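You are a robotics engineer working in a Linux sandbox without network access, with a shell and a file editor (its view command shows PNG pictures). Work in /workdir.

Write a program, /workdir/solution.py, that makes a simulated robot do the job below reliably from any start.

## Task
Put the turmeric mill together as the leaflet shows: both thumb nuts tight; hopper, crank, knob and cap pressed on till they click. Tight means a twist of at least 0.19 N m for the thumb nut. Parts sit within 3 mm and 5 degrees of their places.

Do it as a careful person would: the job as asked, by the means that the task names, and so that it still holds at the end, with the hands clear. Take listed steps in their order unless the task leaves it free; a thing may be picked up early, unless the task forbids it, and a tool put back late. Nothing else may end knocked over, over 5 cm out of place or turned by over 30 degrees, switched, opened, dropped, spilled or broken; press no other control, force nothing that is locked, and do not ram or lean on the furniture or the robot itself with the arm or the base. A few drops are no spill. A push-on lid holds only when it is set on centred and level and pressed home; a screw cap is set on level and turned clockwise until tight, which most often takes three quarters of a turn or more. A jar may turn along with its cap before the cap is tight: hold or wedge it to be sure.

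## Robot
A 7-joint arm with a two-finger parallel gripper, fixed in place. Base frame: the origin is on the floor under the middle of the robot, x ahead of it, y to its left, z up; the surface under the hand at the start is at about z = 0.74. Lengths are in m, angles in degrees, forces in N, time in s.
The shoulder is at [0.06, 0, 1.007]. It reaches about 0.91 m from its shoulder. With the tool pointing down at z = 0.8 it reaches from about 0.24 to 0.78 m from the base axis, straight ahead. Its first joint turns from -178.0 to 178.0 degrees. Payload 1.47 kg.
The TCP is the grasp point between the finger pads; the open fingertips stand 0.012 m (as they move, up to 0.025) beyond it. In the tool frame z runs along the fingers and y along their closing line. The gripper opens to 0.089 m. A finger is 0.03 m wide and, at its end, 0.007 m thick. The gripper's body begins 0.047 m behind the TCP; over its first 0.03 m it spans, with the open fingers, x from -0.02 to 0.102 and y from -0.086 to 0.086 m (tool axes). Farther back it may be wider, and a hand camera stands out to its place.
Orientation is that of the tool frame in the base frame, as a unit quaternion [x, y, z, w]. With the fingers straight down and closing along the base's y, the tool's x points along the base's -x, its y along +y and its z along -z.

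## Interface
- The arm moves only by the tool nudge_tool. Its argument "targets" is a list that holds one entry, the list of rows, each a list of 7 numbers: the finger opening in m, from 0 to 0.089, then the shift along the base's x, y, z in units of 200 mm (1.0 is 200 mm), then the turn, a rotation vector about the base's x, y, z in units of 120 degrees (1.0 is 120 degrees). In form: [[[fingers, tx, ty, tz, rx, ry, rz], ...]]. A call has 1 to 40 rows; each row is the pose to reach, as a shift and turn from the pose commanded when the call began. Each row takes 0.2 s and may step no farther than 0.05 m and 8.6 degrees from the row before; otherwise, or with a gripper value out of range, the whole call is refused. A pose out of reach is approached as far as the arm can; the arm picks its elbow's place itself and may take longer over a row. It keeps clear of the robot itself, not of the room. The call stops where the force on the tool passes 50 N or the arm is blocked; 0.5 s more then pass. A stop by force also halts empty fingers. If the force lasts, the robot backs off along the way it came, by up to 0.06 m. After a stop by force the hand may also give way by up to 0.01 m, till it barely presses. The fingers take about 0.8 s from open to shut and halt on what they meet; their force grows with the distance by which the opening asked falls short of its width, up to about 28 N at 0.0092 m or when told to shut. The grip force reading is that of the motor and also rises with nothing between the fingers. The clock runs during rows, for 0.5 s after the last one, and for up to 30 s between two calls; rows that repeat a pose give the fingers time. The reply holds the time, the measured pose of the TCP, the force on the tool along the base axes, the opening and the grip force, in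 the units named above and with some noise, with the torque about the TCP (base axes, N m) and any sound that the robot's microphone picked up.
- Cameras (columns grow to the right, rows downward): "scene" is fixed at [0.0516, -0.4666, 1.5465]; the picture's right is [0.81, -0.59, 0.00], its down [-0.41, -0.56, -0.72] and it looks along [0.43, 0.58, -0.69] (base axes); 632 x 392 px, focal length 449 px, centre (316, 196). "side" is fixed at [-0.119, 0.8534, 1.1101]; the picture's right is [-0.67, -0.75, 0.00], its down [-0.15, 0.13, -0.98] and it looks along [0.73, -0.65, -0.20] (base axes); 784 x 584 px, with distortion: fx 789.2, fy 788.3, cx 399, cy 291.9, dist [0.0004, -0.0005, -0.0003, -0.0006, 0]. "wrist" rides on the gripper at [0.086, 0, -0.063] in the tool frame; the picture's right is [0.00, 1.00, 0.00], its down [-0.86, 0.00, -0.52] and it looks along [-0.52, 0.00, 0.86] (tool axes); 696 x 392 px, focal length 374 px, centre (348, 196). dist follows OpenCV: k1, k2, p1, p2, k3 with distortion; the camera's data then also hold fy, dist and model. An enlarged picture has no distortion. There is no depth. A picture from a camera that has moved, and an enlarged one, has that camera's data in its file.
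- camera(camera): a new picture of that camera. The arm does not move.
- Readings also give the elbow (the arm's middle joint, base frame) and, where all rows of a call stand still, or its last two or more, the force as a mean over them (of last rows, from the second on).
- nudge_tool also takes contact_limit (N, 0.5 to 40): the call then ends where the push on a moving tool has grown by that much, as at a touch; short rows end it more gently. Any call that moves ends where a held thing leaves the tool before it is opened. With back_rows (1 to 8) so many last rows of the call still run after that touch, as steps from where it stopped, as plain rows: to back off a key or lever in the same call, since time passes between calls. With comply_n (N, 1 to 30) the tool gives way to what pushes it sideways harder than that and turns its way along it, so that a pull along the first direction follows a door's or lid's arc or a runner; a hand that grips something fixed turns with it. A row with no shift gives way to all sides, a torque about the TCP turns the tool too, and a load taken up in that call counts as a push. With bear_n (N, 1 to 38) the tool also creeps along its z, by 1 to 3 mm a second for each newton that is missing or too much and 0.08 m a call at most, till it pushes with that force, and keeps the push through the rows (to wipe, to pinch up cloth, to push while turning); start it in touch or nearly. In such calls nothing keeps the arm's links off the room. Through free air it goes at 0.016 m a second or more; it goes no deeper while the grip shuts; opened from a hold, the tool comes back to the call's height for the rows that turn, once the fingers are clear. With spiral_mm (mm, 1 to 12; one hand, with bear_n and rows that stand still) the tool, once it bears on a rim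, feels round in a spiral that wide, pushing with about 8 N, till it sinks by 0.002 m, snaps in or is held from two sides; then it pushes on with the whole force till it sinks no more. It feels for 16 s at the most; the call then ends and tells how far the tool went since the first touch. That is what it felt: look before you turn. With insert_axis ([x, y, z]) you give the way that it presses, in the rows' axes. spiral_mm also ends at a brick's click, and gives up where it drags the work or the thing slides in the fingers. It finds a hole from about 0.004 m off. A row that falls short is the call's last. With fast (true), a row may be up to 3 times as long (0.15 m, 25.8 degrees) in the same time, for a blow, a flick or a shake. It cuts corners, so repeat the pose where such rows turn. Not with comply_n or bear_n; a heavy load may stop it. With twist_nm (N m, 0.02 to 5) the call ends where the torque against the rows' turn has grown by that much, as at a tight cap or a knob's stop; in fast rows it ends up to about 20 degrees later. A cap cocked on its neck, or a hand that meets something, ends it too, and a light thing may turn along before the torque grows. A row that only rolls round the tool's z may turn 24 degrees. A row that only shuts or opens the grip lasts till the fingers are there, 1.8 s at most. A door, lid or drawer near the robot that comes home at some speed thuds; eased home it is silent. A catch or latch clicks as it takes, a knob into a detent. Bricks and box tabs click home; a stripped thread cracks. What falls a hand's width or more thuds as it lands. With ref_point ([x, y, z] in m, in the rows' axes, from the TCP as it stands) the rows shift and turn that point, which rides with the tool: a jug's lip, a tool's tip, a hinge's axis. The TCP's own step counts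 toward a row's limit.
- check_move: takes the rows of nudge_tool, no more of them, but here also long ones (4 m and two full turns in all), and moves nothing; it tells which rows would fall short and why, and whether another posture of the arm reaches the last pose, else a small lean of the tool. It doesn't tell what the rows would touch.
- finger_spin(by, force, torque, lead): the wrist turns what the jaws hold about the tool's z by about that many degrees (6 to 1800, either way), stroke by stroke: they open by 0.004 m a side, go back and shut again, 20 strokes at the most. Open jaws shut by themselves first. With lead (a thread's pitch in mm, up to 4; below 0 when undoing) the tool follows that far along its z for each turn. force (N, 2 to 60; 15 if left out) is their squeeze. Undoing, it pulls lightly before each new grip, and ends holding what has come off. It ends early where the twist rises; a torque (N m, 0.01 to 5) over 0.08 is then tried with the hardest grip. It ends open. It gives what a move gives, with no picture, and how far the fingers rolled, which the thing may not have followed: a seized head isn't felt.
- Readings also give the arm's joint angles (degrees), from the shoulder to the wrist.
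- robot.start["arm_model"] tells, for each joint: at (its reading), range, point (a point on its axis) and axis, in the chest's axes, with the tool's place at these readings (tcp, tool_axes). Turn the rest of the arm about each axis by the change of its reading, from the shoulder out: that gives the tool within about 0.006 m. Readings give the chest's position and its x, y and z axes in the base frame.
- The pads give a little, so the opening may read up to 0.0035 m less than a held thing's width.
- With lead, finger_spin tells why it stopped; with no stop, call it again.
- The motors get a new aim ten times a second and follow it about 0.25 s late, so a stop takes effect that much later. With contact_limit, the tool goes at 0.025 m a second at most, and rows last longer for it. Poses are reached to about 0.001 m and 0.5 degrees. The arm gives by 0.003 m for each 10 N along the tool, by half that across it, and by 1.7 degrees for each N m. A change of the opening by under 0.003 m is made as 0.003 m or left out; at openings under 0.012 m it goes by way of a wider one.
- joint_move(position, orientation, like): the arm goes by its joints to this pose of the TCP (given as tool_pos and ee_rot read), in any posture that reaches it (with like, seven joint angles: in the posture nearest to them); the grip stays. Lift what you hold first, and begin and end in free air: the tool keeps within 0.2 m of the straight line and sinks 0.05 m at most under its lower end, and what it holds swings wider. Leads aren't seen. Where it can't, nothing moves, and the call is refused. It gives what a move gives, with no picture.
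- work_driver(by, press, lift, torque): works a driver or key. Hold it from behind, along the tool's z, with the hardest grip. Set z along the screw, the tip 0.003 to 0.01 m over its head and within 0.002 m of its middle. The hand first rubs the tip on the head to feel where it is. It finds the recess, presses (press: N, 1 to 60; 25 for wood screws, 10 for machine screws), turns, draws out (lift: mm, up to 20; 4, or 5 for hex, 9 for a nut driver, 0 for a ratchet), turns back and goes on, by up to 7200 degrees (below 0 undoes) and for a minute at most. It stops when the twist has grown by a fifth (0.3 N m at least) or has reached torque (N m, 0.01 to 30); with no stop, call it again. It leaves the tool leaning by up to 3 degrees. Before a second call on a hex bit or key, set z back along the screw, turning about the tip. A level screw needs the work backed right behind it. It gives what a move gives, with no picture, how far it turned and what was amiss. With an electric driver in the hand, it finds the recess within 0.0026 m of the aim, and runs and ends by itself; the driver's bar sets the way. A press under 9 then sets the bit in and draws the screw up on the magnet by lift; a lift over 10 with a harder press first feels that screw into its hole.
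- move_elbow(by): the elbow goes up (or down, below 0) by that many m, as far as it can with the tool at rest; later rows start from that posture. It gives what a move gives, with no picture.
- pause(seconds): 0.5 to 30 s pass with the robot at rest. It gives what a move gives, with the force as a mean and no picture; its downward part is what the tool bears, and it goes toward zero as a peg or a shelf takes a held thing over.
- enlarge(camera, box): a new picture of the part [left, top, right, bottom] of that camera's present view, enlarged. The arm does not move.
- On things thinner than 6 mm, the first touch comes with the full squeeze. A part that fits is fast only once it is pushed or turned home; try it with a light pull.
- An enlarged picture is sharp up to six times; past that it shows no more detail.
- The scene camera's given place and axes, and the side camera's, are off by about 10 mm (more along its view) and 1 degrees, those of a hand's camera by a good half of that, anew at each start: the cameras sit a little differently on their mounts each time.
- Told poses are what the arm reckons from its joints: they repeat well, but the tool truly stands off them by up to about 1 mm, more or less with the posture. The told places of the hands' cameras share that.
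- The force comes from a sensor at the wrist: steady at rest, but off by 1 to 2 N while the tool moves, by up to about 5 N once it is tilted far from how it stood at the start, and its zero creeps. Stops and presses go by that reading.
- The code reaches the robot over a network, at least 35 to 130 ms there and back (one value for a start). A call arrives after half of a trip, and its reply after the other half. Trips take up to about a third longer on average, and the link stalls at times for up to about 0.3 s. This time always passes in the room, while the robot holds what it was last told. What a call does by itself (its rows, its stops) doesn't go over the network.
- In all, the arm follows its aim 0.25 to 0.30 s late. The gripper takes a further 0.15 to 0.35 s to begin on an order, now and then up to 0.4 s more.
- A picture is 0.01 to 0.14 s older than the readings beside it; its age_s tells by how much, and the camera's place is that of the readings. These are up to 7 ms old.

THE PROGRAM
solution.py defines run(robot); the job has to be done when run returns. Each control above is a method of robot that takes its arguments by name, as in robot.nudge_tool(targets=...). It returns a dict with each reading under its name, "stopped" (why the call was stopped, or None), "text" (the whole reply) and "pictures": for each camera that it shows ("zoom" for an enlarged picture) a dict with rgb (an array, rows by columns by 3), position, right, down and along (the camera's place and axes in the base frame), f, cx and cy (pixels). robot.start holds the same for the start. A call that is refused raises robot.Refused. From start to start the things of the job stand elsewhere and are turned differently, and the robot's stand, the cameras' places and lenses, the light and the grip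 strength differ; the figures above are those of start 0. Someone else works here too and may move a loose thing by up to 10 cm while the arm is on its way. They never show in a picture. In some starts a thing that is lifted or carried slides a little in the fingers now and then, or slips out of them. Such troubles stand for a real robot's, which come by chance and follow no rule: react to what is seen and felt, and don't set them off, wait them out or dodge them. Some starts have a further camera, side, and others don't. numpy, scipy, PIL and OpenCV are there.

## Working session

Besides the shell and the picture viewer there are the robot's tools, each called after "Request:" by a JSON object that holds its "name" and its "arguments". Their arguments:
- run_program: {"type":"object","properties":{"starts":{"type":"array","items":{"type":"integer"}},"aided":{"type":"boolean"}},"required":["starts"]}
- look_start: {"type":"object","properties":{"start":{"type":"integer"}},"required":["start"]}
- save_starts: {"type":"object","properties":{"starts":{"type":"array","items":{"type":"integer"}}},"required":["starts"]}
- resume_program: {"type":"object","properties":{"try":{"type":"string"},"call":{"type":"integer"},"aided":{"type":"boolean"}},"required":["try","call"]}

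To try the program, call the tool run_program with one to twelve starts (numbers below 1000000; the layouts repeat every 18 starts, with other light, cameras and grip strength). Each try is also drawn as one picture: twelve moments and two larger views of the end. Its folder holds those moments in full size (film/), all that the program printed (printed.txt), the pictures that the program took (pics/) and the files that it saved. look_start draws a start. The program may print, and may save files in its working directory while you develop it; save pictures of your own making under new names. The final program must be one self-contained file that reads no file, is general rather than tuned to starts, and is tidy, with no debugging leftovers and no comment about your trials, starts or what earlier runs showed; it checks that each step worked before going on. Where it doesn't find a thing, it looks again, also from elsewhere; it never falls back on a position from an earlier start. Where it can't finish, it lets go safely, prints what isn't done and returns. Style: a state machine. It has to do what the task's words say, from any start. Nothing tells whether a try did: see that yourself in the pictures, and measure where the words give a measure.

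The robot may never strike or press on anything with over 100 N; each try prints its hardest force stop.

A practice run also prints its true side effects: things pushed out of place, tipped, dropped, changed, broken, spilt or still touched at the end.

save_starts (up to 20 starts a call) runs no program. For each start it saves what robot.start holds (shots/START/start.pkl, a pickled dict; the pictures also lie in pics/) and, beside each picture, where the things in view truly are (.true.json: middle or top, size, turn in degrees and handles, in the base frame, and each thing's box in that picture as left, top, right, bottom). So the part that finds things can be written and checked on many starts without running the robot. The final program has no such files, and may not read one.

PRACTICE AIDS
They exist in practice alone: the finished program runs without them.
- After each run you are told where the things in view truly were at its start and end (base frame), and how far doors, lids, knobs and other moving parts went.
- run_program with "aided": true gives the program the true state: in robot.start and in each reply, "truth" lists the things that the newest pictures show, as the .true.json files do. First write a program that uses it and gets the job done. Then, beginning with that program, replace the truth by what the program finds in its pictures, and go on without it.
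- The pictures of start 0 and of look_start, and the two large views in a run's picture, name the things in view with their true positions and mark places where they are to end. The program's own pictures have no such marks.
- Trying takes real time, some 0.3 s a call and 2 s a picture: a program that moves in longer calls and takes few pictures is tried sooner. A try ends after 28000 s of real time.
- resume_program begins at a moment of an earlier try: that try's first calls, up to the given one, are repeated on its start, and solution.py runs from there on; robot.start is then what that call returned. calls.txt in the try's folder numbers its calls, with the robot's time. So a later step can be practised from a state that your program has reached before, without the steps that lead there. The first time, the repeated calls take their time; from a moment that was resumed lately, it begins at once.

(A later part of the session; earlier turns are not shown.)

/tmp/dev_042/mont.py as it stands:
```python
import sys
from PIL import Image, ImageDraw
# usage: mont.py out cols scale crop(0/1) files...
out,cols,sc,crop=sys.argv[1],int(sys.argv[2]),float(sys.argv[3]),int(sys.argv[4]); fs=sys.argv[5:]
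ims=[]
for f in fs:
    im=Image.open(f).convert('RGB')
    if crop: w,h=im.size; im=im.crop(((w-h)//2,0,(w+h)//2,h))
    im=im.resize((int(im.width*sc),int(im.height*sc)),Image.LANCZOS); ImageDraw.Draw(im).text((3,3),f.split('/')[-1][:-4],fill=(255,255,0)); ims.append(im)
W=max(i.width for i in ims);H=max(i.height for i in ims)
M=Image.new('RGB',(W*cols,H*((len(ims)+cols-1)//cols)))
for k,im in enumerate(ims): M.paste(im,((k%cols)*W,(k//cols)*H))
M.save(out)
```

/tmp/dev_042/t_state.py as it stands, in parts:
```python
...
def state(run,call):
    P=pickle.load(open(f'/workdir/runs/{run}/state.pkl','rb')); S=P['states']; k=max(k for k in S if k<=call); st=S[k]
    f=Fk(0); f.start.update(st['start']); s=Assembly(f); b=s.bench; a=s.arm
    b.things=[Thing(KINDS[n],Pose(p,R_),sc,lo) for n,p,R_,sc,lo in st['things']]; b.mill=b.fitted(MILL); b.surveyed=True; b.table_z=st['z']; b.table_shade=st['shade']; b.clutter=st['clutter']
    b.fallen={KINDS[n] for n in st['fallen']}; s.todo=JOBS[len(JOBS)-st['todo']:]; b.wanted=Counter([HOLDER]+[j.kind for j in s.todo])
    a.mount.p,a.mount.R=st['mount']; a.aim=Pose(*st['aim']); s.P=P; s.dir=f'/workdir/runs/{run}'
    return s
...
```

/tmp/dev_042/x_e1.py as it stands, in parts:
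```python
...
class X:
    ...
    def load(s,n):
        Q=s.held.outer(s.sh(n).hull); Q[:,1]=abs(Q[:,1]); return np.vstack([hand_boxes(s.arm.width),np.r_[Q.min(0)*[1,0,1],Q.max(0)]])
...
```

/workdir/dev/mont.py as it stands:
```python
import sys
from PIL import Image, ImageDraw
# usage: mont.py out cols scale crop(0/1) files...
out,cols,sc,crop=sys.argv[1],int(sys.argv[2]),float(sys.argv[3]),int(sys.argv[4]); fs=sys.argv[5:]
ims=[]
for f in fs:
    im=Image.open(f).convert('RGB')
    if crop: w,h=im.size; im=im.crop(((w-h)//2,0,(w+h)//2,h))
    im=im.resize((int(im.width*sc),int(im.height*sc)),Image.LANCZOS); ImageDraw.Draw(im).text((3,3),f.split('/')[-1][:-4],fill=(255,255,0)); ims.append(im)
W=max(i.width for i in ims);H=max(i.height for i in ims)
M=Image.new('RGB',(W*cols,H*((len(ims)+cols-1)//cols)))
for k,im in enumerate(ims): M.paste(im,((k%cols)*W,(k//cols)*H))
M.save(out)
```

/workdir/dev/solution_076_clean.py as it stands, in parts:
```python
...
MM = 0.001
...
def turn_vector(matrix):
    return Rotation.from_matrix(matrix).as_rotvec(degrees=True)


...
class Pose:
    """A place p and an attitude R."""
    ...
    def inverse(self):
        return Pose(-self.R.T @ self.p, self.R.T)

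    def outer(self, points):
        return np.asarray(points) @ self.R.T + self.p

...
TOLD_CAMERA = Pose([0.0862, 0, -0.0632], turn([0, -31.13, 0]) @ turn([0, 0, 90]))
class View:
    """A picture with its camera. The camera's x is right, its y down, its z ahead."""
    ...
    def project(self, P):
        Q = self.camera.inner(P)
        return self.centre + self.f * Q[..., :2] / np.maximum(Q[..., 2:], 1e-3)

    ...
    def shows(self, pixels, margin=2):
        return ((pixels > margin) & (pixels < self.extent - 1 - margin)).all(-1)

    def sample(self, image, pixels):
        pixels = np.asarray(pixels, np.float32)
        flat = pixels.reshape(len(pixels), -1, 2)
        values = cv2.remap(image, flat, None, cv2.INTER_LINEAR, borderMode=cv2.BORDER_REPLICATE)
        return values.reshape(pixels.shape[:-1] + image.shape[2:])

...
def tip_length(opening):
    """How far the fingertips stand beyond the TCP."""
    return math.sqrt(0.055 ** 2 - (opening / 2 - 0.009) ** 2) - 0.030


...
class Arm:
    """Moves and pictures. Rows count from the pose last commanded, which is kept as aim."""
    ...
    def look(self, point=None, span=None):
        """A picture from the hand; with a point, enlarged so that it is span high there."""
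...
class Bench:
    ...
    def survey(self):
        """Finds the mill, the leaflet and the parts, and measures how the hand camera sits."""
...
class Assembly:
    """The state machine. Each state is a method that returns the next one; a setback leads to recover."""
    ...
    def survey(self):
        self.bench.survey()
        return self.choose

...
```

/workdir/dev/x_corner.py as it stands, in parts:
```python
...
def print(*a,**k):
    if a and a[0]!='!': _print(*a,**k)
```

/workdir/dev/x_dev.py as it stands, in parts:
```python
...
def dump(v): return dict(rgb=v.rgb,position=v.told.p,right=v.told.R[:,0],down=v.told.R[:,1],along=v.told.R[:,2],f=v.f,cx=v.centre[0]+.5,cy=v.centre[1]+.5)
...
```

View /tmp/m.png

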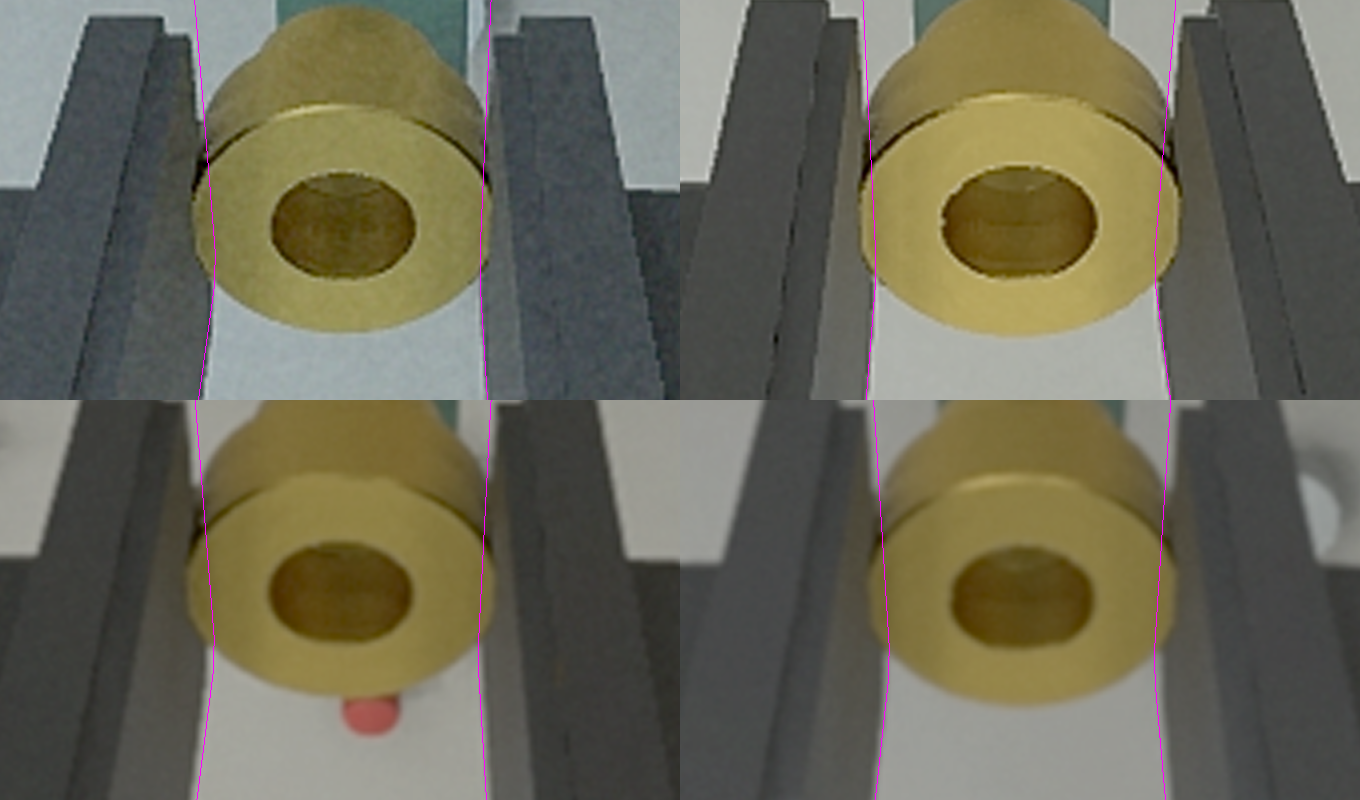

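```bash
cd /workdir && sed -n 1,18p dev/p5_plan.py; cat > dev/t_fing2.py <<'E'
exec(open('/workdir/dev/t_state.py').read())
import sys,re
from PIL import Image
for run in sys.argv[1:]:
    s=state(run,60); J={}
    for g in sorted(glob.glob(s.dir+'/pics/*.json')): J[g]=json.load(open(g))
    out=[]
    for n,p,R,f,c,o in s.P['views']:
        g=next((g for g,j in J.items() if np.allclose(j['position'],p,atol=2e-4) and abs(j['f']-f)<.1 and abs(j['cx']-.5-c[0])<.1),None)
        if g is None or f>380: continue
        v=View(dict(J[g],rgb=np.array(Image.open(g[:-4]+'png').convert('RGB'))),s.arm.mount,o)
        r=[]
        for side in (1,-1):
            zs=np.arange(-8,8,.1)
            P=v.tool.outer(np.c_[0*zs+.008,0*zs+side*(o/2+.0055),tip_length(o)+zs*MM])
            px=v.project(P)
            if not v.shows(px).all(): continue
            t=v.sample(v.tones,px[None])[0].mean(1); d=t[6:]-t[:-6]
            if d.max()>.12: r.append(zs[d.argmax()+3])
        if len(r)==2 and abs(r[0]-r[1])<.8: out.append(f'{n}:{np.mean(r):.1f}')
    print(run,' '.join(out))
E
python3 dev/t_fing2.py 076_start113 076_start117 076_start107 076_start112
```

```text
# ---------------------------------------------------------------- planning moves and grips

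ALL_LEANS = range(-40, 60, 5)


def hand_boxes(opening):
    """The hand as boxes in the tool's frame, for its half with positive y: low corner, high corner."""
    tip, gap = tip_length(opening) / MM, opening / 2 / MM
    return MM * np.array([[-15, gap, tip - 8, 15, gap + 7, tip],
                          [-15, gap, tip - 38, 15, gap + 13, tip - 8],
                          [-15, 14, -50, 15, gap + 42, tip - 38],
                          [-20, -50, -77, 20, 50, tip - 72],
                          [-38, -55, -150, 38, 55, -72],
                          [-56, -30, -130, 0, 30, -78],
                          [20, -16, -120, 102, 16, -47]])


076_start113 4:2.9 7:2.8 10:2.9 13:2.9 16:2.8 19:2.8 22:2.8 25:2.8 28:2.8 34:2.9 41:3.9 49:4.2 56:4.2 72:3.9 87:4.0 100:4.0 107:4.3 108:4.3 114:-2.0 115:-2.0 133:4.1 134:4.1 140:4.1 141:4.1 154:3.9 162:4.0 170:4.0 186:3.9 194:4.0 202:4.0 216:3.8 224:4.0 232:4.0 246:3.0 261:2.8 268:3.6 269:3.6 297:4.0 298:4.1 305:4.1 306:4.1 313:4.1 314:4.1 330:3.9 355:4.0 380:3.9 388:4.0 401:4.0 435:4.1 444:4.1 452:4.1 470:3.9 496:3.9 522:3.9 531:4.0 547:4.1 548:4.1 563:4.0 564:4.0 572:4.0 573:4.0 583:4.0 588:4.0 602:3.9 609:4.0 610:4.0 615:4.0 618:4.0 619:4.0 651:4.0 659:4.0 690:3.8 709:4.0 717:4.1
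076_start117 5:3.3 8:3.3 11:3.3 14:3.3 17:3.3 20:3.3 23:3.3 26:3.3 29:3.3 32:3.3 35:3.3 38:3.3 42:4.5 50:4.3 57:4.3 72:4.6 79:4.5 88:4.6 92:3.3 103:4.6 104:4.6 110:3.6 111:3.6 138:4.6 145:4.6 146:4.6 158:4.6 166:4.4 179:4.4 187:4.5 201:4.5 213:3.5 226:4.5 234:4.5 247:3.3 254:4.7 282:4.5 283:4.5 290:4.6 291:4.6 298:4.6 299:4.6 316:4.6 324:4.5 338:4.5 355:4.5 363:4.6 378:4.5 386:4.6 401:4.4 410:4.5 434:4.6 441:4.5 442:4.5 468:4.5 480:3.3 491:4.6 513:4.5 525:3.5 538:4.6 563:4.6 576:3.3 614:4.5 622:4.5 653:4.4 672:4.5 680:4.6 689:4.6
076_start107 5:3.7 8:3.7 11:3.6 14:3.6 17:3.6 20:3.6 23:3.7 26:3.6 29:3.6 32:3.7 35:3.7 38:3.7 42:6.8 50:6.9 63:7.0 78:5.5 90:5.7 111:7.0 112:7.0 118:7.1 119:7.1 134:7.3 135:7.3 141:7.3 142:7.3 154:7.1 175:7.1 183:7.2 196:7.0 204:7.2 217:3.7 225:5.9 254:7.0 255:7.0 261:7.3 262:7.3 275:7.1 283:7.3 296:7.0 304:7.2 319:6.9 327:7.2 342:6.7 350:7.3 363:7.0 364:7.0 403:7.3 445:6.9 460:7.2 464:6.9 472:7.3
076_start112 4:4.8 7:4.8 10:4.7 13:4.8 16:4.8 19:4.8 22:4.8 25:4.8 31:4.8 34:4.8 37:4.8 49:6.8 62:6.9 69:7.0 76:7.1 77:7.1 83:6.8 84:6.8 99:7.0 122:7.0 130:7.1 143:7.0 151:7.0 164:6.9 172:7.0 185:4.8 192:6.2 193:6.2 221:6.9 222:6.9 228:7.1 237:6.9 238:6.9 244:7.1 245:7.1 258:6.9 266:7.1 279:6.9 302:6.9 310:7.1 325:6.7 333:7.1 346:7.0 347:7.0 380:7.0 388:7.0 431:6.9 449:6.9 457:7.0
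```

```bash
cd /workdir && python3 dev/mont.py /tmp/m.png 3 0.9 1 runs/076_start113/s003* runs/076_start113/s024* runs/076_start113/s030* runs/076_start113/s036* runs/076_start113/s049* runs/076_start113/s067*; sed -n 54,108p runs/076_start113/log.txt | cut -c1-120
```

```text
== pick spindle #129 t 206.6 [0.555, 0.321, 0.744] tilt 0 lean 0 cost 0.42 seat
  found [-0.79 -0.48 -0.  ] [-0.   0.3 -0. ] 0.79 s019
   #136 nudge_ 5 t 217.8 [-295.9  -64.3   89.5] F [0.1 0.4 0.1] w 26.0  
  lower_in spindle #138 t 221.0
  route 3 21 z 197 cpu 0.14
  inhand [ 0.7   0.09 -0.  ] [-0.  0.  0.] 0.76  [ -0.9   0.1 139.7] s020
  sight [-0.02 -0.33 96.  ] [0.72] s021
   #143 nudge_ 6 t 231.9 [ 0.5  1.2 56.5] F [ 2.4 -0.5 -0.2] w 9.6  
  measure spindle 1 [-0.45 -0.21  0.  ] [ 0.2 -0.1  0. ] 0.8 s022
== pick spacer #149 t 237.7 [0.695, 0.202, 0.74] tilt 0 lean 0 cost 0.94 seat
  found [ 0.01  0.11 -0.04] [0. 0. 0.] 0.91 s023
   #157 nudge_ 5 t 250.1 [-177.3   76.4    2.2] F [0.2 0.5 0. ] w 31.6  
  lower_in spacer #159 t 253.2
  route 1 25 z 83 cpu 0.08
  inhand [-1.43 -0.03  0.  ] [-0.  -0.1 -0. ] 0.85  [  1.9  24.  212.9] s024
  sight [  0.02  -0.37 184.92] [0.75, 0.83] s025
   #165 nudge_ 6 t 264.1 [  0.1   0.4 175.8] F [-0.3  0.5  0.7] w 16.0 stopped in row 6: the force on the tool changed b
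   #166 nudge_ 6 t 265.3 [ -0.4  -0.  175.8] F [-0.2  0.4  1. ] w 16.0 stopped in row 3: the force on the tool changed b
  route 1 6 z 222 cpu 0.02
  inhand [-0.05 -0.01  0.  ] [-0.  -0.1 -0. ] 0.83  [ -0.1  23.  216.3] s026
  sight [ -0.09  -0.27 185.03] [0.74, 0.83] s027
   #173 nudge_ 6 t 272.9 [ -0.2  -0.4 175.9] F [0.1 0.6 0.6] w 15.6 stopped in row 6: the force on the tool changed by a
   #174 nudge_ 6 t 274.1 [  0.4  -1.2 175.7] F [ 0.2  0.5 -0.2] w 15.6 stopped in row 3: the force on the tool changed b
   #175 nudge_ 9 2.5 t 295.3 [  0.2  -1.  110.2] F [-0.3 -0.5  8.8] w 15.6  
   #176 nudge_ 6 t 296.5 [ -0.3  -2.6 113.9] F [ 2.2 -0.2 -0.1] w 15.6  
  measure spacer 1 [-0.34 -0.02  0.  ] [0.4 0.1 0. ] 0.93 s028
== pick cone burr #182 t 303.3 [0.707, 0.286, 0.74] tilt 0 lean 0 cost 0.82 seat
  found [-0.02 -0.01 -0.11] [0. 0. 0.] 0.89 s029
   #189 nudge_ 5 t 314.5 [-260.5   87.9   17.4] F [-0.1  0.6  0.3] w 31.6  
  lower_in cone burr #191 t 318.3
  route 1 25 z 98 cpu 0.1
  inhand [-0.56 -0.04  0.  ] [-0.  0. -0.] 0.9  [  0.4  24.1 213.1] s030
  sight [ -0.06  -0.14 184.95] [0.74, 0.84] s031
   #197 nudge_ 6 t 328.5 [ -0.9  -0.  175.7] F [0.  0.8 1. ] w 16.0 stopped in row 6: the force on the tool changed by a
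   #198 nudge_ 6 t 329.7 [  0.1   0.3 174.7] F [0.1 0.4 0. ] w 16.0 stopped in row 3: the force on the tool changed by a
  route 1 6 z 237 cpu 0.02
  inhand [-0.03 -0.    0.  ] [ 0.  -0.1  0. ] 0.89  [  0.2  23.8 217.1] s032
  sight [  0.19  -0.   184.95] [0.74, 0.83] s033
   #205 nudge_ 6 t 337.7 [ -0.1  -0.9 174.7] F [ 0.2  0.4 -0.7] w 16.0 stopped in row 6: the force on the tool changed b
   #206 nudge_ 6 t 342.1 [  0.4  -0.1 105.6] F [ 0.1  0.6 -0.1] w 16.0  
  measure cone burr 1 [-0.34 -0.39  0.  ] [-0.2 -0.1 -0. ] 0.88 s034
== pick auger #212 t 348.3 [0.703, 0.073, 0.74] tilt 0 lean 0 cost 0.72 seat
  found [ 0.23 -0.06  0.02] [0. 0. 0.] 0.68 s035
   #219 nudge_ 5 t 360.7 [-47.   84.7   3.5] F [0.4 0.5 0.1] w 36.8  
  lower_in auger #221 t 363.8
  route 9 29 z 84 cpu 0.2
  inhand [0.03 0.05 0.  ] [-0. -0.  0.] 0.61  [ -0.    0.7 206.8] s036
  sight [ -0.21  -0.44 185.13] [0.75, 0.8] s037
   #227 nudge_ 6 t 374.1 [ -0.2   0.7 176.1] F [0.  0.7 0.9] w 20.0 stopped in row 6: the force on the tool changed by a
   #228 nudge_ 6 t 375.3 [ -0.2  -0.7 175.5] F [ 0.1  0.3 -0.1] w 20.0 stopped in row 3: the force on the tool changed b
  route 1 6 z 223 cpu 0.03
  inhand [0.12 0.06 0.  ] [-0. -0. -0.] 0.6  [  0.3  -1.  201.8] s038
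  sight [ -0.31  -0.33 184.93] [0.76, 0.82] s039
   #235 nudge_ 6 t 382.4 [  1.   -0.5 176. ] F [0.4 0.7 0.9] w 20.0 stopped in row 6: the force on the tool changed by a
   #236 nudge_ 6 t 386.2 [ -0.6  -1.1 118.6] F [0.2 0.6 0.1] w 20.0  
```

View /tmp/m.png

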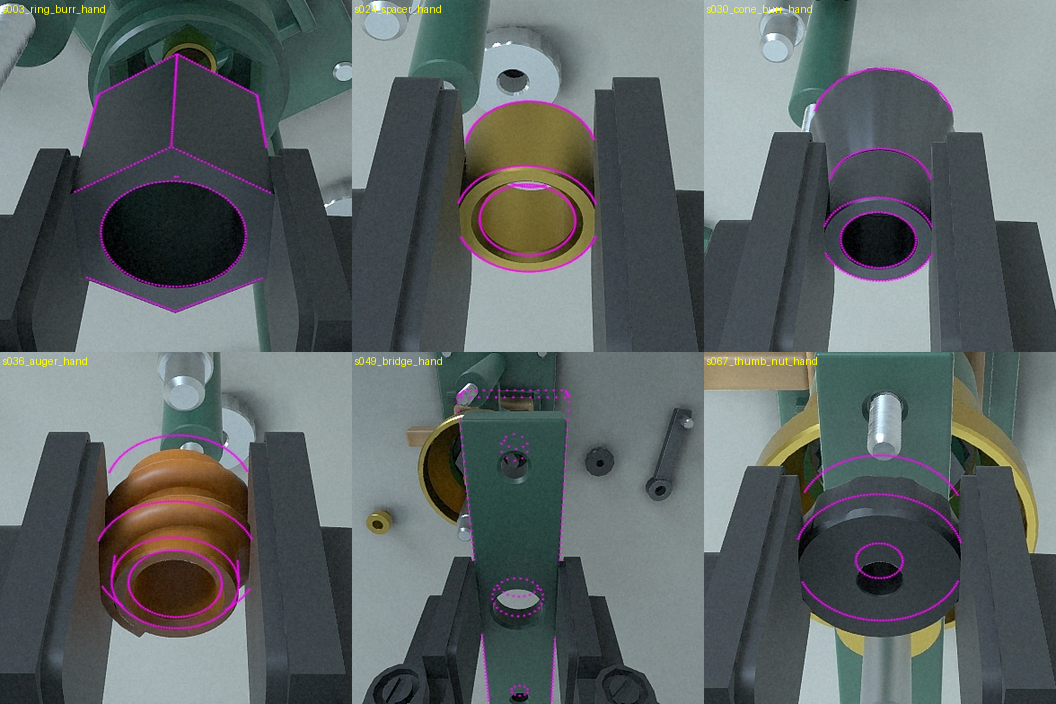

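```bash
cd /workdir && for s in 107 110 112 113 117; do echo "-- $s"; grep -A3 "^  press " runs/076_start$s/log.txt | grep "nudge_ 3\|press" | cut -c1-62 | paste - - ; done; python3 - <<'E'
import pickle,numpy as np
np.set_printoptions(precision=4,suppress=True,linewidth=200)
for s in (0,113,117):
    d=pickle.load(open(f'/workdir/shots/{s}/start.pkl','rb'))
    print(s,d['tool_pos'],d['chest position'],d['chest axes'],d['pictures']['wrist']['position'])
for r in ('076_start107','076_start112','076_start113','076_start117'):
    S=pickle.load(open(f'/workdir/runs/{r}/state.pkl','rb'))['states']; st=S[max(S)]
    print(r,st['offset']*[1000,1000,1000,1,1,1])
E
```

```text
-- 107
  press hopper #232 t 419.5	   #238 nudge_ 3 t 431.4 [  0.3 -36.1 123.7] F [ 0.  -0.2  0.9
  press crank #380 t 962.6	   #384 nudge_ 3 t 969.4 [ -0.3   0.5 176.2] F [ 0.9 -0.2  0.6
  press cap #423 t 1024.1	   #427 nudge_ 3 t 1030.8 [  1.8   0.2 191.5] F [ 1.  -0.3 -0.
  press knob #481 t 1111.8	   #485 nudge_ 3 t 1118.8 [ 67.6  -1.3 209.8] F [ 1.1 -0.3  1.
-- 110
  press hopper #244 t 427.4	   #249 nudge_ 3 t 438.1 [  0.7 -36.8 125.2] F [-0.3  0.1  0.4
  press crank #440 t 1029.9	   #444 nudge_ 3 t 1036.8 [ -0.8   1.1 177.6] F [ 0.5 -0.1  0.
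  press cap #474 t 1079.8	   #478 nudge_ 3 t 1086.5 [  1.3   0.4 192.5] F [0.5 0.  0.3] 
  press knob #528 t 1163.0	   #532 nudge_ 3 t 1169.9 [ 67.7   0.6 211.9] F [0.5 0.1 1. ] 
-- 112
  press hopper #200 t 331.6	   #205 nudge_ 3 t 342.3 [  0.2 -37.8 123.9] F [-0.4 -0.3  1.7
  press crank #363 t 881.3	   #367 nudge_ 3 t 887.9 [ -0.5   0.7 176.8] F [-0.6  0.1  0.5
  press cap #397 t 926.3	   #401 nudge_ 3 t 932.8 [  1.1   0.3 191.9] F [-0.8  0.2  0.6
  press knob #469 t 1067.6	   #473 nudge_ 3 t 1074.4 [ 67.1   0.  210.9] F [-1.   0.  -0.
-- 113
  press hopper #276 t 453.3	   #282 nudge_ 3 t 464.1 [  1.1 -37.6 123.3] F [ 0.4  1.  -0.2
  press crank #628 t 1341.8	   #632 nudge_ 3 t 1348.3 [ -0.1  -0.2 176.1] F [0.2 0.1 2.5] 
  press cap #668 t 1396.7	   #672 nudge_ 3 t 1403.1 [ -1.   -0.1 191. ] F [ 0.2 -0.2  1.
  press knob #726 t 1477.8	   #730 nudge_ 3 t 1484.3 [ 67.   -1.6 209.5] F [-0.1 -0.3  2.
-- 117
  press hopper #263 t 440.6	   #268 nudge_ 3 t 450.6 [  0.7 -37.4 123.6] F [ 0.2 -0.1  0.4
  press crank #451 t 1039.4	   #455 nudge_ 3 t 1045.8 [  0.5  -0.6 176.5] F [-0.1  0.7  1.
  press cap #634 t 1397.8	   #638 nudge_ 3 t 1404.5 [  0.3  -1.2 191.8] F [-0.3  0.8  0.
0 [0.3109, 0.2632, 1.1538] [-0.0001, -0.0001, 1.0068] [[1.0, -0.0002, 0.0], [0.0002, 1.0, 0.0], [0.0, 0.0, 1.0]] [0.2245 0.2627 1.2168]
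113 [0.3828, -0.0821, 1.1214] [-0.0001, -0.0001, 1.0069] [[1.0, -0.0002, 0.0], [0.0002, 1.0, 0.0], [0.0, 0.0, 1.0]] [ 0.2948 -0.0817  1.183 ]
117 [0.3765, 0.1073, 1.1289] [-0.0001, 0.0, 1.007] [[1.0, -0.0002, 0.0], [0.0002, 1.0, 0.0], [0.0, 0.0, 1.0]] [0.2893 0.1066 1.1912]
076_start107 [-0.9338  0.3319  0.2343 -0.0521  0.0371  0.0376]
076_start112 [-1.0168 -0.0271  0.1557  0.0201 -0.0353  0.0646]
076_start113 [ 0.7135  1.779  -1.4143  0.0341 -0.0907 -0.0056]
076_start117 [ 1.1926  0.8619 -0.8597 -0.0263 -0.0174  0.0097]
```

```bash
cd /workdir && head -5 runs/076_start113/calls.txt | cut -c1-300; grep -n "TOLD_CAMERA\|offsets\|View(\|read_pose\|\.told\|hand_camera" dev/p*.py dev/x_dev.py dev/t_state.py | cut -c1-190; cat dev/x_survey.py | head -20; cat dev/build.py
```

```text
1 1.0 s nudge_tool
2 4.4 s joint_move
3 5.5 s nudge_tool
4 5.5 s camera
5 7.0 s joint_move
dev/p1_shapes.py:58:        self.offsets = (self.normals * self.corners).sum(1)
dev/p1_shapes.py:63:        for normal, offset in zip(self.normals, self.offsets):
dev/p3_vision.py:5:TOLD_CAMERA = Pose([0.0862, 0, -0.0632], turn([0, -31.13, 0]) @ turn([0, 0, 90]))
dev/p3_vision.py:13:        self.told = Pose(picture["position"], Rotation.from_matrix(axes).as_matrix())
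dev/p3_vision.py:19:        self.tool = self.told @ TOLD_CAMERA.inverse()
dev/p3_vision.py:24:        return self.told @ self.mount
dev/p4_arm.py:85:        self.offsets = []
dev/p4_arm.py:91:    def read_pose(self):
dev/p4_arm.py:97:        offset = np.median(self.offsets, 0)
dev/p4_arm.py:98:        return self.read_pose.shifted(offset[:3]).turned(offset[3:])
dev/p4_arm.py:113:    def hand_camera(self):
dev/p4_arm.py:115:        return TOLD_CAMERA @ self.mount
dev/p4_arm.py:158:        offset = np.median(self.offsets, 0)
dev/p4_arm.py:168:        view, read = View(picture, self.mount, self.width), self.read_pose
dev/p4_arm.py:169:        self.offsets.append(np.r_[view.tool.p - read.p, turn_vector(view.tool.R @ read.R.T)])
dev/p4_arm.py:175:            Q = (self.pose @ self.hand_camera).inner(point)
dev/p4_arm.py:186:        return Pose(point - R @ self.hand_camera.outer(sight), R)
dev/p5_plan.py:202:    def grips(self, part, holds, leans, points, offsets=(0,)):
dev/p5_plan.py:211:            for yaw, lean, offset in itertools.product(yaws, leans, offsets):
dev/p6_bench.py:148:                    sightings.append((views[-1].told, views[-1].camera.inverse() @ pose))
dev/p8_job.py:323:            eye = (hand.grasp.inverse() @ self.arm.hand_camera).p
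dev/p8_job.py:544:    def guide(self, part, shifts, leans=(0,), offsets=(0,)):
dev/p8_job.py:547:        for grip in self.planner.grips(part, part.kind.holds[:1], leans, bench.points(part), offsets)[:1]:
dev/x_dev.py:6:def dump(v): return dict(rgb=v.rgb,position=v.told.p,right=v.told.R[:,0],down=v.told.R[:,1],along=v.told.R[:,2],f=v.f,cx=v.centre[0]+.5,cy=v.centre[1]+.5)
dev/x_dev.py:27:    LAST.setdefault('views',[]).append((NCALL[0],v.told.p,v.told.R,v.f,v.centre,v.opening))
dev/x_dev.py:44:    LAST.setdefault('states',{})[NCALL[0]]=dict(things=[(t.kind.name,t.pose.p,t.pose.R,t.score,t.loose) for t in b.things],flags=[(t.studied,t.leaning) for t in b.things],z=b
dev/x_dev.py:96:    a.mount.p,a.mount.R=st['mount']; a.offsets=[st['offset']]*5; a.aim=Pose(*st['aim']) if st['exact'] else a.pose; a.opening=st['opening'] if st['exact'] else a.width
dev/t_state.py:20:            return View(dict(j,rgb=np.array(Image.open(g[:-4]+'png').convert('RGB'))),s.arm.mount,o)

import pickle
def dump(v,arm): return dict(rgb=v.rgb,position=v.told.p,right=v.told.R[:,0],down=v.told.R[:,1],along=v.told.R[:,2],f=v.f,cx=v.centre[0]+.5,cy=v.centre[1]+.5,tp=arm.pose.p,tR=arm.pose.R)
def run(robot):
    arm=Arm(robot); out=[];log=[]
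    for x,y,yaw,lean in [(0.5,0.38,-160,20),(0.76,0.36,-160,40),(0.78,0.03,-180,40),(0.76,-0.28,-200,40),(0.5,-0.26,-200,20),(0.5,0.06,-180,20)]:
        goal=arm.facing(np.array([x,y,TABLE_Z]),0.43,tool_attitude(yaw,lean))
        q=arm.kinematics.solve(goal)
        if q is None: log.append(f'no {x} {y}'); continue
        arm.swing(goal,q); arm.stand(1)
        out.append(dump(arm.look(),arm)); log.append(f'{goal.p.round(3)} {q.round()} {np.round(arm.offsets[-1],4)}')
    pickle.dump(out,open('survey.pkl','wb')); open('log.txt','w').write('\n'.join(log))
import glob,sys,re,pickle,base64,zlib
def source(extra=()):
    return ''.join(open(f).read() for f in sorted(glob.glob('/workdir/dev/p[0-9]*_*.py'))+list(extra))
if __name__=='__main__':
    a=sys.argv[1:]; tail=''
    if '--resume' in a:   # --resume runs/NNN_startS CALL : state saved at or before that call
        i=a.index('--resume'); d,n=a[i+1],int(a[i+2]); a=a[:i]
        S=pickle.load(open(d+'/state.pkl','rb'))['states']; k=max(k for k in S if k<=n); st=S[k]; print('state of call',k,'todo',st['todo'])
        if 'start' not in st:
            s=pickle.load(open('/workdir/shots/0/start.pkl','rb')); st['start']={n:s[n] for n in('arm_model','chest position')}
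        st['call']=n; st['exact']=k==n
        tail='\nRESUME=%r\n'%base64.b64encode(zlib.compress(pickle.dumps(st))).decode()
    open('/workdir/solution.py','w').write(source(a)+tail)
```

```bash
cd /workdir && cat > dev/x_rig.py <<'E'

import pickle
def run(robot):
    s=Assembly(robot); L=[]; look=Arm.view
    def view(self,picture):
        v=look(self,picture); r=self.read_pose; L.append((r.p,r.R,v.told.p,v.told.R)); return v
    Arm.view=view
    s.bench.survey()
    pickle.dump(L,open('pairs.pkl','wb'))
E
python3 dev/build.py dev/x_rig.py
```

```text
(no output)
```

Request:
{"name": "run_program", "arguments": {"starts": [113,117,112,87]}}

```text
start 113: the program ran to its end; ended at 48 s after 37 calls; force stops 0; side effects: none; picture: runs/078_start113/film.png
truly, at the start (base frame, m): catch scoop middle [0.556, 0.185, 0.757], turned 114.0 degrees; six-sided ring burr middle [0.435, 0.008, 0.757], turned 66.0 degrees; mill spindle middle [0.554, 0.32, 0.808], turned -78.0 degrees; brass spacer middle [0.694, 0.202, 0.746], turned -8.0 degrees; cone burr middle [0.705, 0.285, 0.753], turned 64.0 degrees; feed auger middle [0.702, 0.072, 0.75], turned 151.0 degrees; bearing bridge middle [0.498, -0.248, 0.745], turned 65.0 degrees; flanged bush middle [0.506, 0.061, 0.749], turned 40.0 degrees; fineness ring middle [0.625, -0.113, 0.745], turned -65.0 degrees; brass hopper middle [0.767, -0.393, 0.762], turned -8.0 degrees; thumb nut middle [0.697, 0.15, 0.747], turned 142.0 degrees; thumb nut middle [0.709, -0.006, 0.747], turned -170.0 degrees; mill crank middle [0.773, -0.003, 0.752], turned 84.0 degrees; crank knob middle [0.642, -0.347, 0.753], turned -106.0 degrees; red spindle cap middle [0.691, -0.257, 0.747], turned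 122.0 degrees
truly, at the end (base frame, m): catch scoop middle [0.556, 0.185, 0.757], turned 114.0 degrees; six-sided ring burr middle [0.435, 0.008, 0.757], turned 66.0 degrees; mill spindle middle [0.554, 0.32, 0.808], turned -78.0 degrees; brass spacer middle [0.694, 0.202, 0.746], turned -8.0 degrees; cone burr middle [0.705, 0.285, 0.753], turned 64.0 degrees; feed auger middle [0.702, 0.072, 0.75], turned 151.0 degrees; bearing bridge middle [0.498, -0.248, 0.745], turned 65.0 degrees; flanged bush middle [0.506, 0.061, 0.749], turned 40.0 degrees; fineness ring middle [0.625, -0.113, 0.745], turned -65.0 degrees; brass hopper middle [0.767, -0.393, 0.762], turned -8.0 degrees; thumb nut middle [0.697, 0.15, 0.747], turned 142.0 degrees; thumb nut middle [0.709, -0.006, 0.747], turned -170.0 degrees; mill crank middle [0.773, -0.003, 0.752], turned 84.0 degrees; crank knob middle [0.642, -0.347, 0.753], turned -106.0 degrees; red spindle cap middle [0.691, -0.257, 0.747], turned 122.0 degrees; spindle holder middle [0.554, 0.32, 0.755], turned -78.0 degrees

start 117: the program ran to its end; ended at 48 s after 38 calls; force stops 0; side effects: none; picture: runs/078_start117/film.png
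truly, at the start (base frame, m): catch scoop middle [0.531, 0.39, 0.757], turned 42.0 degrees; six-sided ring burr middle [0.579, 0.568, 0.757], turned 111.0 degrees; mill spindle middle [0.691, 0.378, 0.808], turned -63.0 degrees; brass spacer middle [0.494, 0.296, 0.746], turned 11.0 degrees; cone burr middle [0.486, 0.209, 0.753], turned 86.0 degrees; feed auger middle [0.67, 0.172, 0.75], turned 172.0 degrees; bearing bridge middle [0.759, -0.136, 0.745], turned -100.0 degrees; flanged bush middle [0.554, -0.127, 0.749], turned 70.0 degrees; fineness ring middle [0.391, 0.073, 0.745], turned 73.0 degrees; brass hopper middle [0.724, -0.323, 0.762], turned -177.0 degrees; thumb nut middle [0.707, 0.093, 0.747], turned -123.0 degrees; thumb nut middle [0.657, -0.147, 0.747], turned 94.0 degrees; mill crank middle [0.484, 0.109, 0.752], turned 137.0 degrees; crank knob middle [0.599, -0.348, 0.753], turned -11.0 degrees; red spindle cap middle [0.575, -0.277, 0.747], turned 39.0 degrees
truly, at the end (base frame, m): catch scoop middle [0.531, 0.39, 0.757], turned 42.0 degrees; six-sided ring burr middle [0.579, 0.568, 0.757], turned 111.0 degrees; mill spindle middle [0.691, 0.378, 0.808], turned -63.0 degrees; brass spacer middle [0.494, 0.296, 0.746], turned 11.0 degrees; cone burr middle [0.486, 0.209, 0.753], turned 86.0 degrees; feed auger middle [0.67, 0.172, 0.75], turned 172.0 degrees; bearing bridge middle [0.759, -0.136, 0.745], turned -100.0 degrees; flanged bush middle [0.554, -0.127, 0.749], turned 70.0 degrees; fineness ring middle [0.391, 0.073, 0.745], turned 73.0 degrees; brass hopper middle [0.724, -0.323, 0.762], turned -177.0 degrees; thumb nut middle [0.707, 0.093, 0.747], turned -123.0 degrees; thumb nut middle [0.657, -0.147, 0.747], turned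 94.0 degrees; mill crank middle [0.484, 0.109, 0.752], turned 137.0 degrees; crank knob middle [0.599, -0.348, 0.753], turned -11.0 degrees; red spindle cap middle [0.575, -0.277, 0.747], turned 39.0 degrees; spindle holder middle [0.691, 0.378, 0.755], turned -63.0 degrees

start 112: the program ran to its end; ended at 49 s after 37 calls; force stops 0; side effects: none; picture: runs/078_start112/film.png
truly, at the start (base frame, m): catch scoop middle [0.717, 0.229, 0.757], turned 151.0 degrees; six-sided ring burr middle [0.607, 0.204, 0.757], turned 146.0 degrees; mill spindle middle [0.667, 0.39, 0.808], turned -85.0 degrees; brass spacer middle [0.462, 0.244, 0.746], turned -83.0 degrees; cone burr middle [0.451, 0.297, 0.753], turned -2.0 degrees; feed auger middle [0.624, -0.041, 0.75], turned -71.0 degrees; bearing bridge middle [0.851, -0.293, 0.745], turned -47.0 degrees; flanged bush middle [0.459, -0.15, 0.749], turned 167.0 degrees; fineness ring middle [0.644, -0.128, 0.745], turned 57.0 degrees; brass hopper middle [0.393, 0.158, 0.762], turned -131.0 degrees; thumb nut middle [0.727, 0.111, 0.747], turned 177.0 degrees; thumb nut middle [0.639, -0.339, 0.747], turned -22.0 degrees; mill crank middle [0.503, -0.072, 0.752], turned -90.0 degrees; crank knob middle [0.564, -0.036, 0.753], turned -161.0 degrees; red spindle cap middle [0.618, -0.197, 0.747], turned -65.0 degrees
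truly, at the end (base frame, m): catch scoop middle [0.717, 0.229, 0.757], turned 151.0 degrees; six-sided ring burr middle [0.607, 0.204, 0.757], turned 146.0 degrees; mill spindle middle [0.667, 0.39, 0.808], turned -85.0 degrees; brass spacer middle [0.462, 0.244, 0.746], turned -83.0 degrees; cone burr middle [0.451, 0.297, 0.753], turned -2.0 degrees; feed auger middle [0.624, -0.041, 0.75], turned -71.0 degrees; bearing bridge middle [0.851, -0.293, 0.745], turned -47.0 degrees; flanged bush middle [0.459, -0.15, 0.749], turned 167.0 degrees; fineness ring middle [0.644, -0.128, 0.745], turned 57.0 degrees; brass hopper middle [0.393, 0.158, 0.762], turned -131.0 degrees; thumb nut middle [0.727, 0.111, 0.747], turned 177.0 degrees; thumb nut middle [0.639, -0.339, 0.747], turned -22.0 degrees; mill crank middle [0.503, -0.072, 0.752], turned -90.0 degrees; crank knob middle [0.564, -0.036, 0.753], turned -161.0 degrees; red spindle cap middle [0.618, -0.197, 0.747], turned -65.0 degrees; spindle holder middle [0.667, 0.39, 0.755], turned -85.0 degrees

start 87: the program ran to its end; ended at 49 s after 37 calls; force stops 0; side effects: none; picture: runs/078_start87/film.png
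truly, at the start (base frame, m): catch scoop middle [0.679, 0.02, 0.757], turned 29.0 degrees; six-sided ring burr middle [0.649, 0.367, 0.757], turned -83.0 degrees; mill spindle middle [0.667, 0.481, 0.808], turned -115.0 degrees; brass spacer middle [0.542, 0.453, 0.746], turned 65.0 degrees; cone burr middle [0.72, 0.384, 0.753], turned 72.0 degrees; feed auger middle [0.49, 0.243, 0.75], turned -5.0 degrees; bearing bridge middle [0.498, 0.032, 0.745], turned -168.0 degrees; flanged bush middle [0.549, 0.109, 0.749], turned -80.0 degrees; fineness ring middle [0.574, -0.103, 0.745], turned -115.0 degrees; brass hopper middle [0.775, 0.231, 0.762], turned 89.0 degrees; thumb nut middle [0.566, 0.197, 0.747], turned 81.0 degrees; thumb nut middle [0.516, -0.244, 0.747], turned -87.0 degrees; mill crank middle [0.395, 0.159, 0.752], turned 140.0 degrees; crank knob middle [0.701, -0.15, 0.753], turned -82.0 degrees; red spindle cap middle [0.493, -0.131, 0.747], turned -170.0 degrees
truly, at the end (base frame, m): catch scoop middle [0.679, 0.02, 0.757], turned 29.0 degrees; six-sided ring burr middle [0.649, 0.367, 0.757], turned -83.0 degrees; mill spindle middle [0.667, 0.481, 0.808], turned -115.0 degrees; brass spacer middle [0.542, 0.453, 0.746], turned 65.0 degrees; cone burr middle [0.72, 0.384, 0.753], turned 72.0 degrees; feed auger middle [0.49, 0.243, 0.75], turned -5.0 degrees; bearing bridge middle [0.498, 0.032, 0.745], turned -168.0 degrees; flanged bush middle [0.549, 0.109, 0.749], turned -80.0 degrees; fineness ring middle [0.574, -0.103, 0.745], turned -115.0 degrees; brass hopper middle [0.775, 0.231, 0.762], turned 89.0 degrees; thumb nut middle [0.566, 0.197, 0.747], turned 81.0 degrees; thumb nut middle [0.516, -0.244, 0.747], turned -87.0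 degrees; mill crank middle [0.395, 0.159, 0.752], turned 140.0 degrees; crank knob middle [0.701, -0.15, 0.753], turned -82.0 degrees; red spindle cap middle [0.493, -0.131, 0.747], turned -170.0 degrees; spindle holder middle [0.667, 0.481, 0.755], turned -115.0 degrees
```

```bash
cd /workdir && cat > dev/t_rig.py <<'E'
exec(open('/workdir/dev/meas.py').read())
np.set_printoptions(suppress=True,precision=2,linewidth=200)
for s in (113,117,112,87):
    L=pickle.load(open(f'/workdir/runs/078_start{s}/pairs.pkl','rb'))
    A=[];d=[];rot=[]
    for rp,rR,cp,cR in L:
        tool=Pose(cp,cR)@TOLD_CAMERA.inverse()
        A.append(np.c_[tool.R,np.eye(3)]); d.append((tool.p-rp)/MM); rot.append(turn_vector(tool.R@rR.T))
    A=np.vstack(A);D=np.concatenate(d)
    x=np.linalg.lstsq(A,D,rcond=None)[0]
    print(s,len(L),'tool',x[:3],'cam',TOLD_CAMERA.R.T@x[:3],'base',x[3:],'res',(A@x-D).reshape(-1,3).std(0),'rot',np.mean(rot,0),np.std(rot,0), 'sd',np.sqrt(np.diag(np.linalg.inv(A.T@A)))[:3])
E
python3 dev/t_rig.py
```

```text
113 12 tool [ 2.52 -0.05  1.92] cam [-0.05 -3.14  0.34] base [0.53 0.48 0.45] res [0.13 0.19 0.19] rot [ 0.03 -0.09  0.  ] [0.04 0.05 0.03] sd [0.55 0.44 1.15]
117 12 tool [ 1.92 -0.02  1.42] cam [-0.02 -2.38  0.23] base [ 0.99 -0.51  0.39] res [0.1 0.1 0.1] rot [-0.01 -0.01  0.02] [0.04 0.04 0.06] sd [0.55 0.44 1.16]
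112 12 tool [-0.21  0.11  0.6 ] cam [ 0.11 -0.13  0.62] base [-1.01  0.02  0.8 ] res [0.15 0.13 0.15] rot [ 0.01 -0.01  0.05] [0.04 0.04 0.06] sd [0.55 0.44 1.15]
87 12 tool [0.33 0.07 0.32] cam [ 0.07 -0.45  0.1 ] base [0.41 0.71 0.22] res [0.11 0.14 0.1 ] rot [ 0.   -0.   -0.04] [0.04 0.06 0.05] sd [0.54 0.44 1.08]
```

Request:
{"name": "save_starts", "arguments": {"starts": [94,53,89,57,55,105,103,54,100,102,63]}}

```text
shots/94: start.pkl, pics/000_scene.true.json, pics/000_wrist.true.json, pics/000_side.true.json
shots/53: start.pkl, pics/000_scene.true.json, pics/000_wrist.true.json, pics/000_side.true.json
shots/89: start.pkl, pics/000_scene.true.json, pics/000_wrist.true.json, pics/000_side.true.json
shots/57: start.pkl, pics/000_scene.true.json, pics/000_wrist.true.json, pics/000_side.true.json
shots/55: start.pkl, pics/000_scene.true.json, pics/000_wrist.true.json, pics/000_side.true.json
shots/105: start.pkl, pics/000_scene.true.json, pics/000_wrist.true.json, pics/000_side.true.json
shots/103: start.pkl, pics/000_scene.true.json, pics/000_wrist.true.json, pics/000_side.true.json
shots/54: start.pkl, pics/000_scene.true.json, pics/000_wrist.true.json, pics/000_side.true.json
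shots/100: start.pkl, pics/000_scene.true.json, pics/000_wrist.true.json, pics/000_side.true.json
shots/102: start.pkl, pics/000_scene.true.json, pics/000_wrist.true.json, pics/000_side.true.json
shots/63: start.pkl, pics/000_scene.true.json, pics/000_wrist.true.json, pics/000_side.true.json
```

```bash
cd /workdir && cat > dev/t_rig2.py <<'E'
exec(open('/workdir/dev/meas.py').read())
import glob
np.set_printoptions(suppress=True,precision=1,linewidth=200)
for g in sorted(glob.glob('/workdir/shots/*/start.pkl'),key=lambda g:int(g.split('/')[-2])):
    d=pickle.load(open(g,'rb')); v=View(d['pictures']['wrist'],Pose())
    R=Rotation.from_quat(d['ee_rot']).as_matrix()
    print(g.split('/')[-2],v.told.R.T@(v.tool.p-d['tool_pos'])/MM,np.round(np.linalg.norm(turn_vector(v.tool.R@R.T)),2),end=' | ')
E
python3 dev/t_rig2.py
```

```text
0 [-0.7  0.1 -0.1] 0.13 | 1 [ 1.  -0.   0.1] 0.05 | 2 [-0.6  0.9  0.4] 0.05 | 3 [0.4 1.1 0.4] 0.14 | 4 [-0.6 -0.3 -0.5] 0.14 | 5 [-0.4  0.7  0.3] 0.04 | 6 [-0.3 -0.7 -0.6] 0.08 | 7 [-0.5 -0.4 -0.5] 0.12 | 8 [-1.1  0.5 -0.3] 0.11 | 9 [-1.2  0.5  0.1] 0.09 | 10 [-0.8 -0.2  0.2] 0.12 | 11 [-0.7 -0.2 -0.3] 0.04 | 12 [-0.5 -0.3 -0.6] 0.02 | 13 [ 0.5 -0.5 -0.4] 0.1 | 14 [-1.1  0.3  0.3] 0.11 | 15 [ 0.1 -0.6 -0.5] 0.04 | 16 [ 0.3 -0.8 -0.5] 0.12 | 17 [-0.9  0.7 -0.2] 0.2 | 53 [ 0.  -0.7 -0.4] 0.1 | 54 [ 0.4 -0.5 -0.8] 0.13 | 55 [-0.9 -0.2  1.2] 0.08 | 57 [ 0.3 -0.9 -1. ] 0.1 | 63 [ 0.6 -0.7 -0.7] 0.04 | 89 [ 0.7 -0.2 -0.1] 0.16 | 94 [ 0.7  0.  -0.1] 0.07 | 100 [ 1.  -0.1  0. ] 0.1 | 102 [-0.6  0.4  0.2] 0.08 | 103 [ 0.4 -0.5 -0.7] 0.12 | 105 [ 0.9 -0.  -0.4] 0.07 | 113 [ 0.4 -2.1  0.3] 0.08 | 117 [-0.8 -1.3  0.2] 0.06 | 
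```

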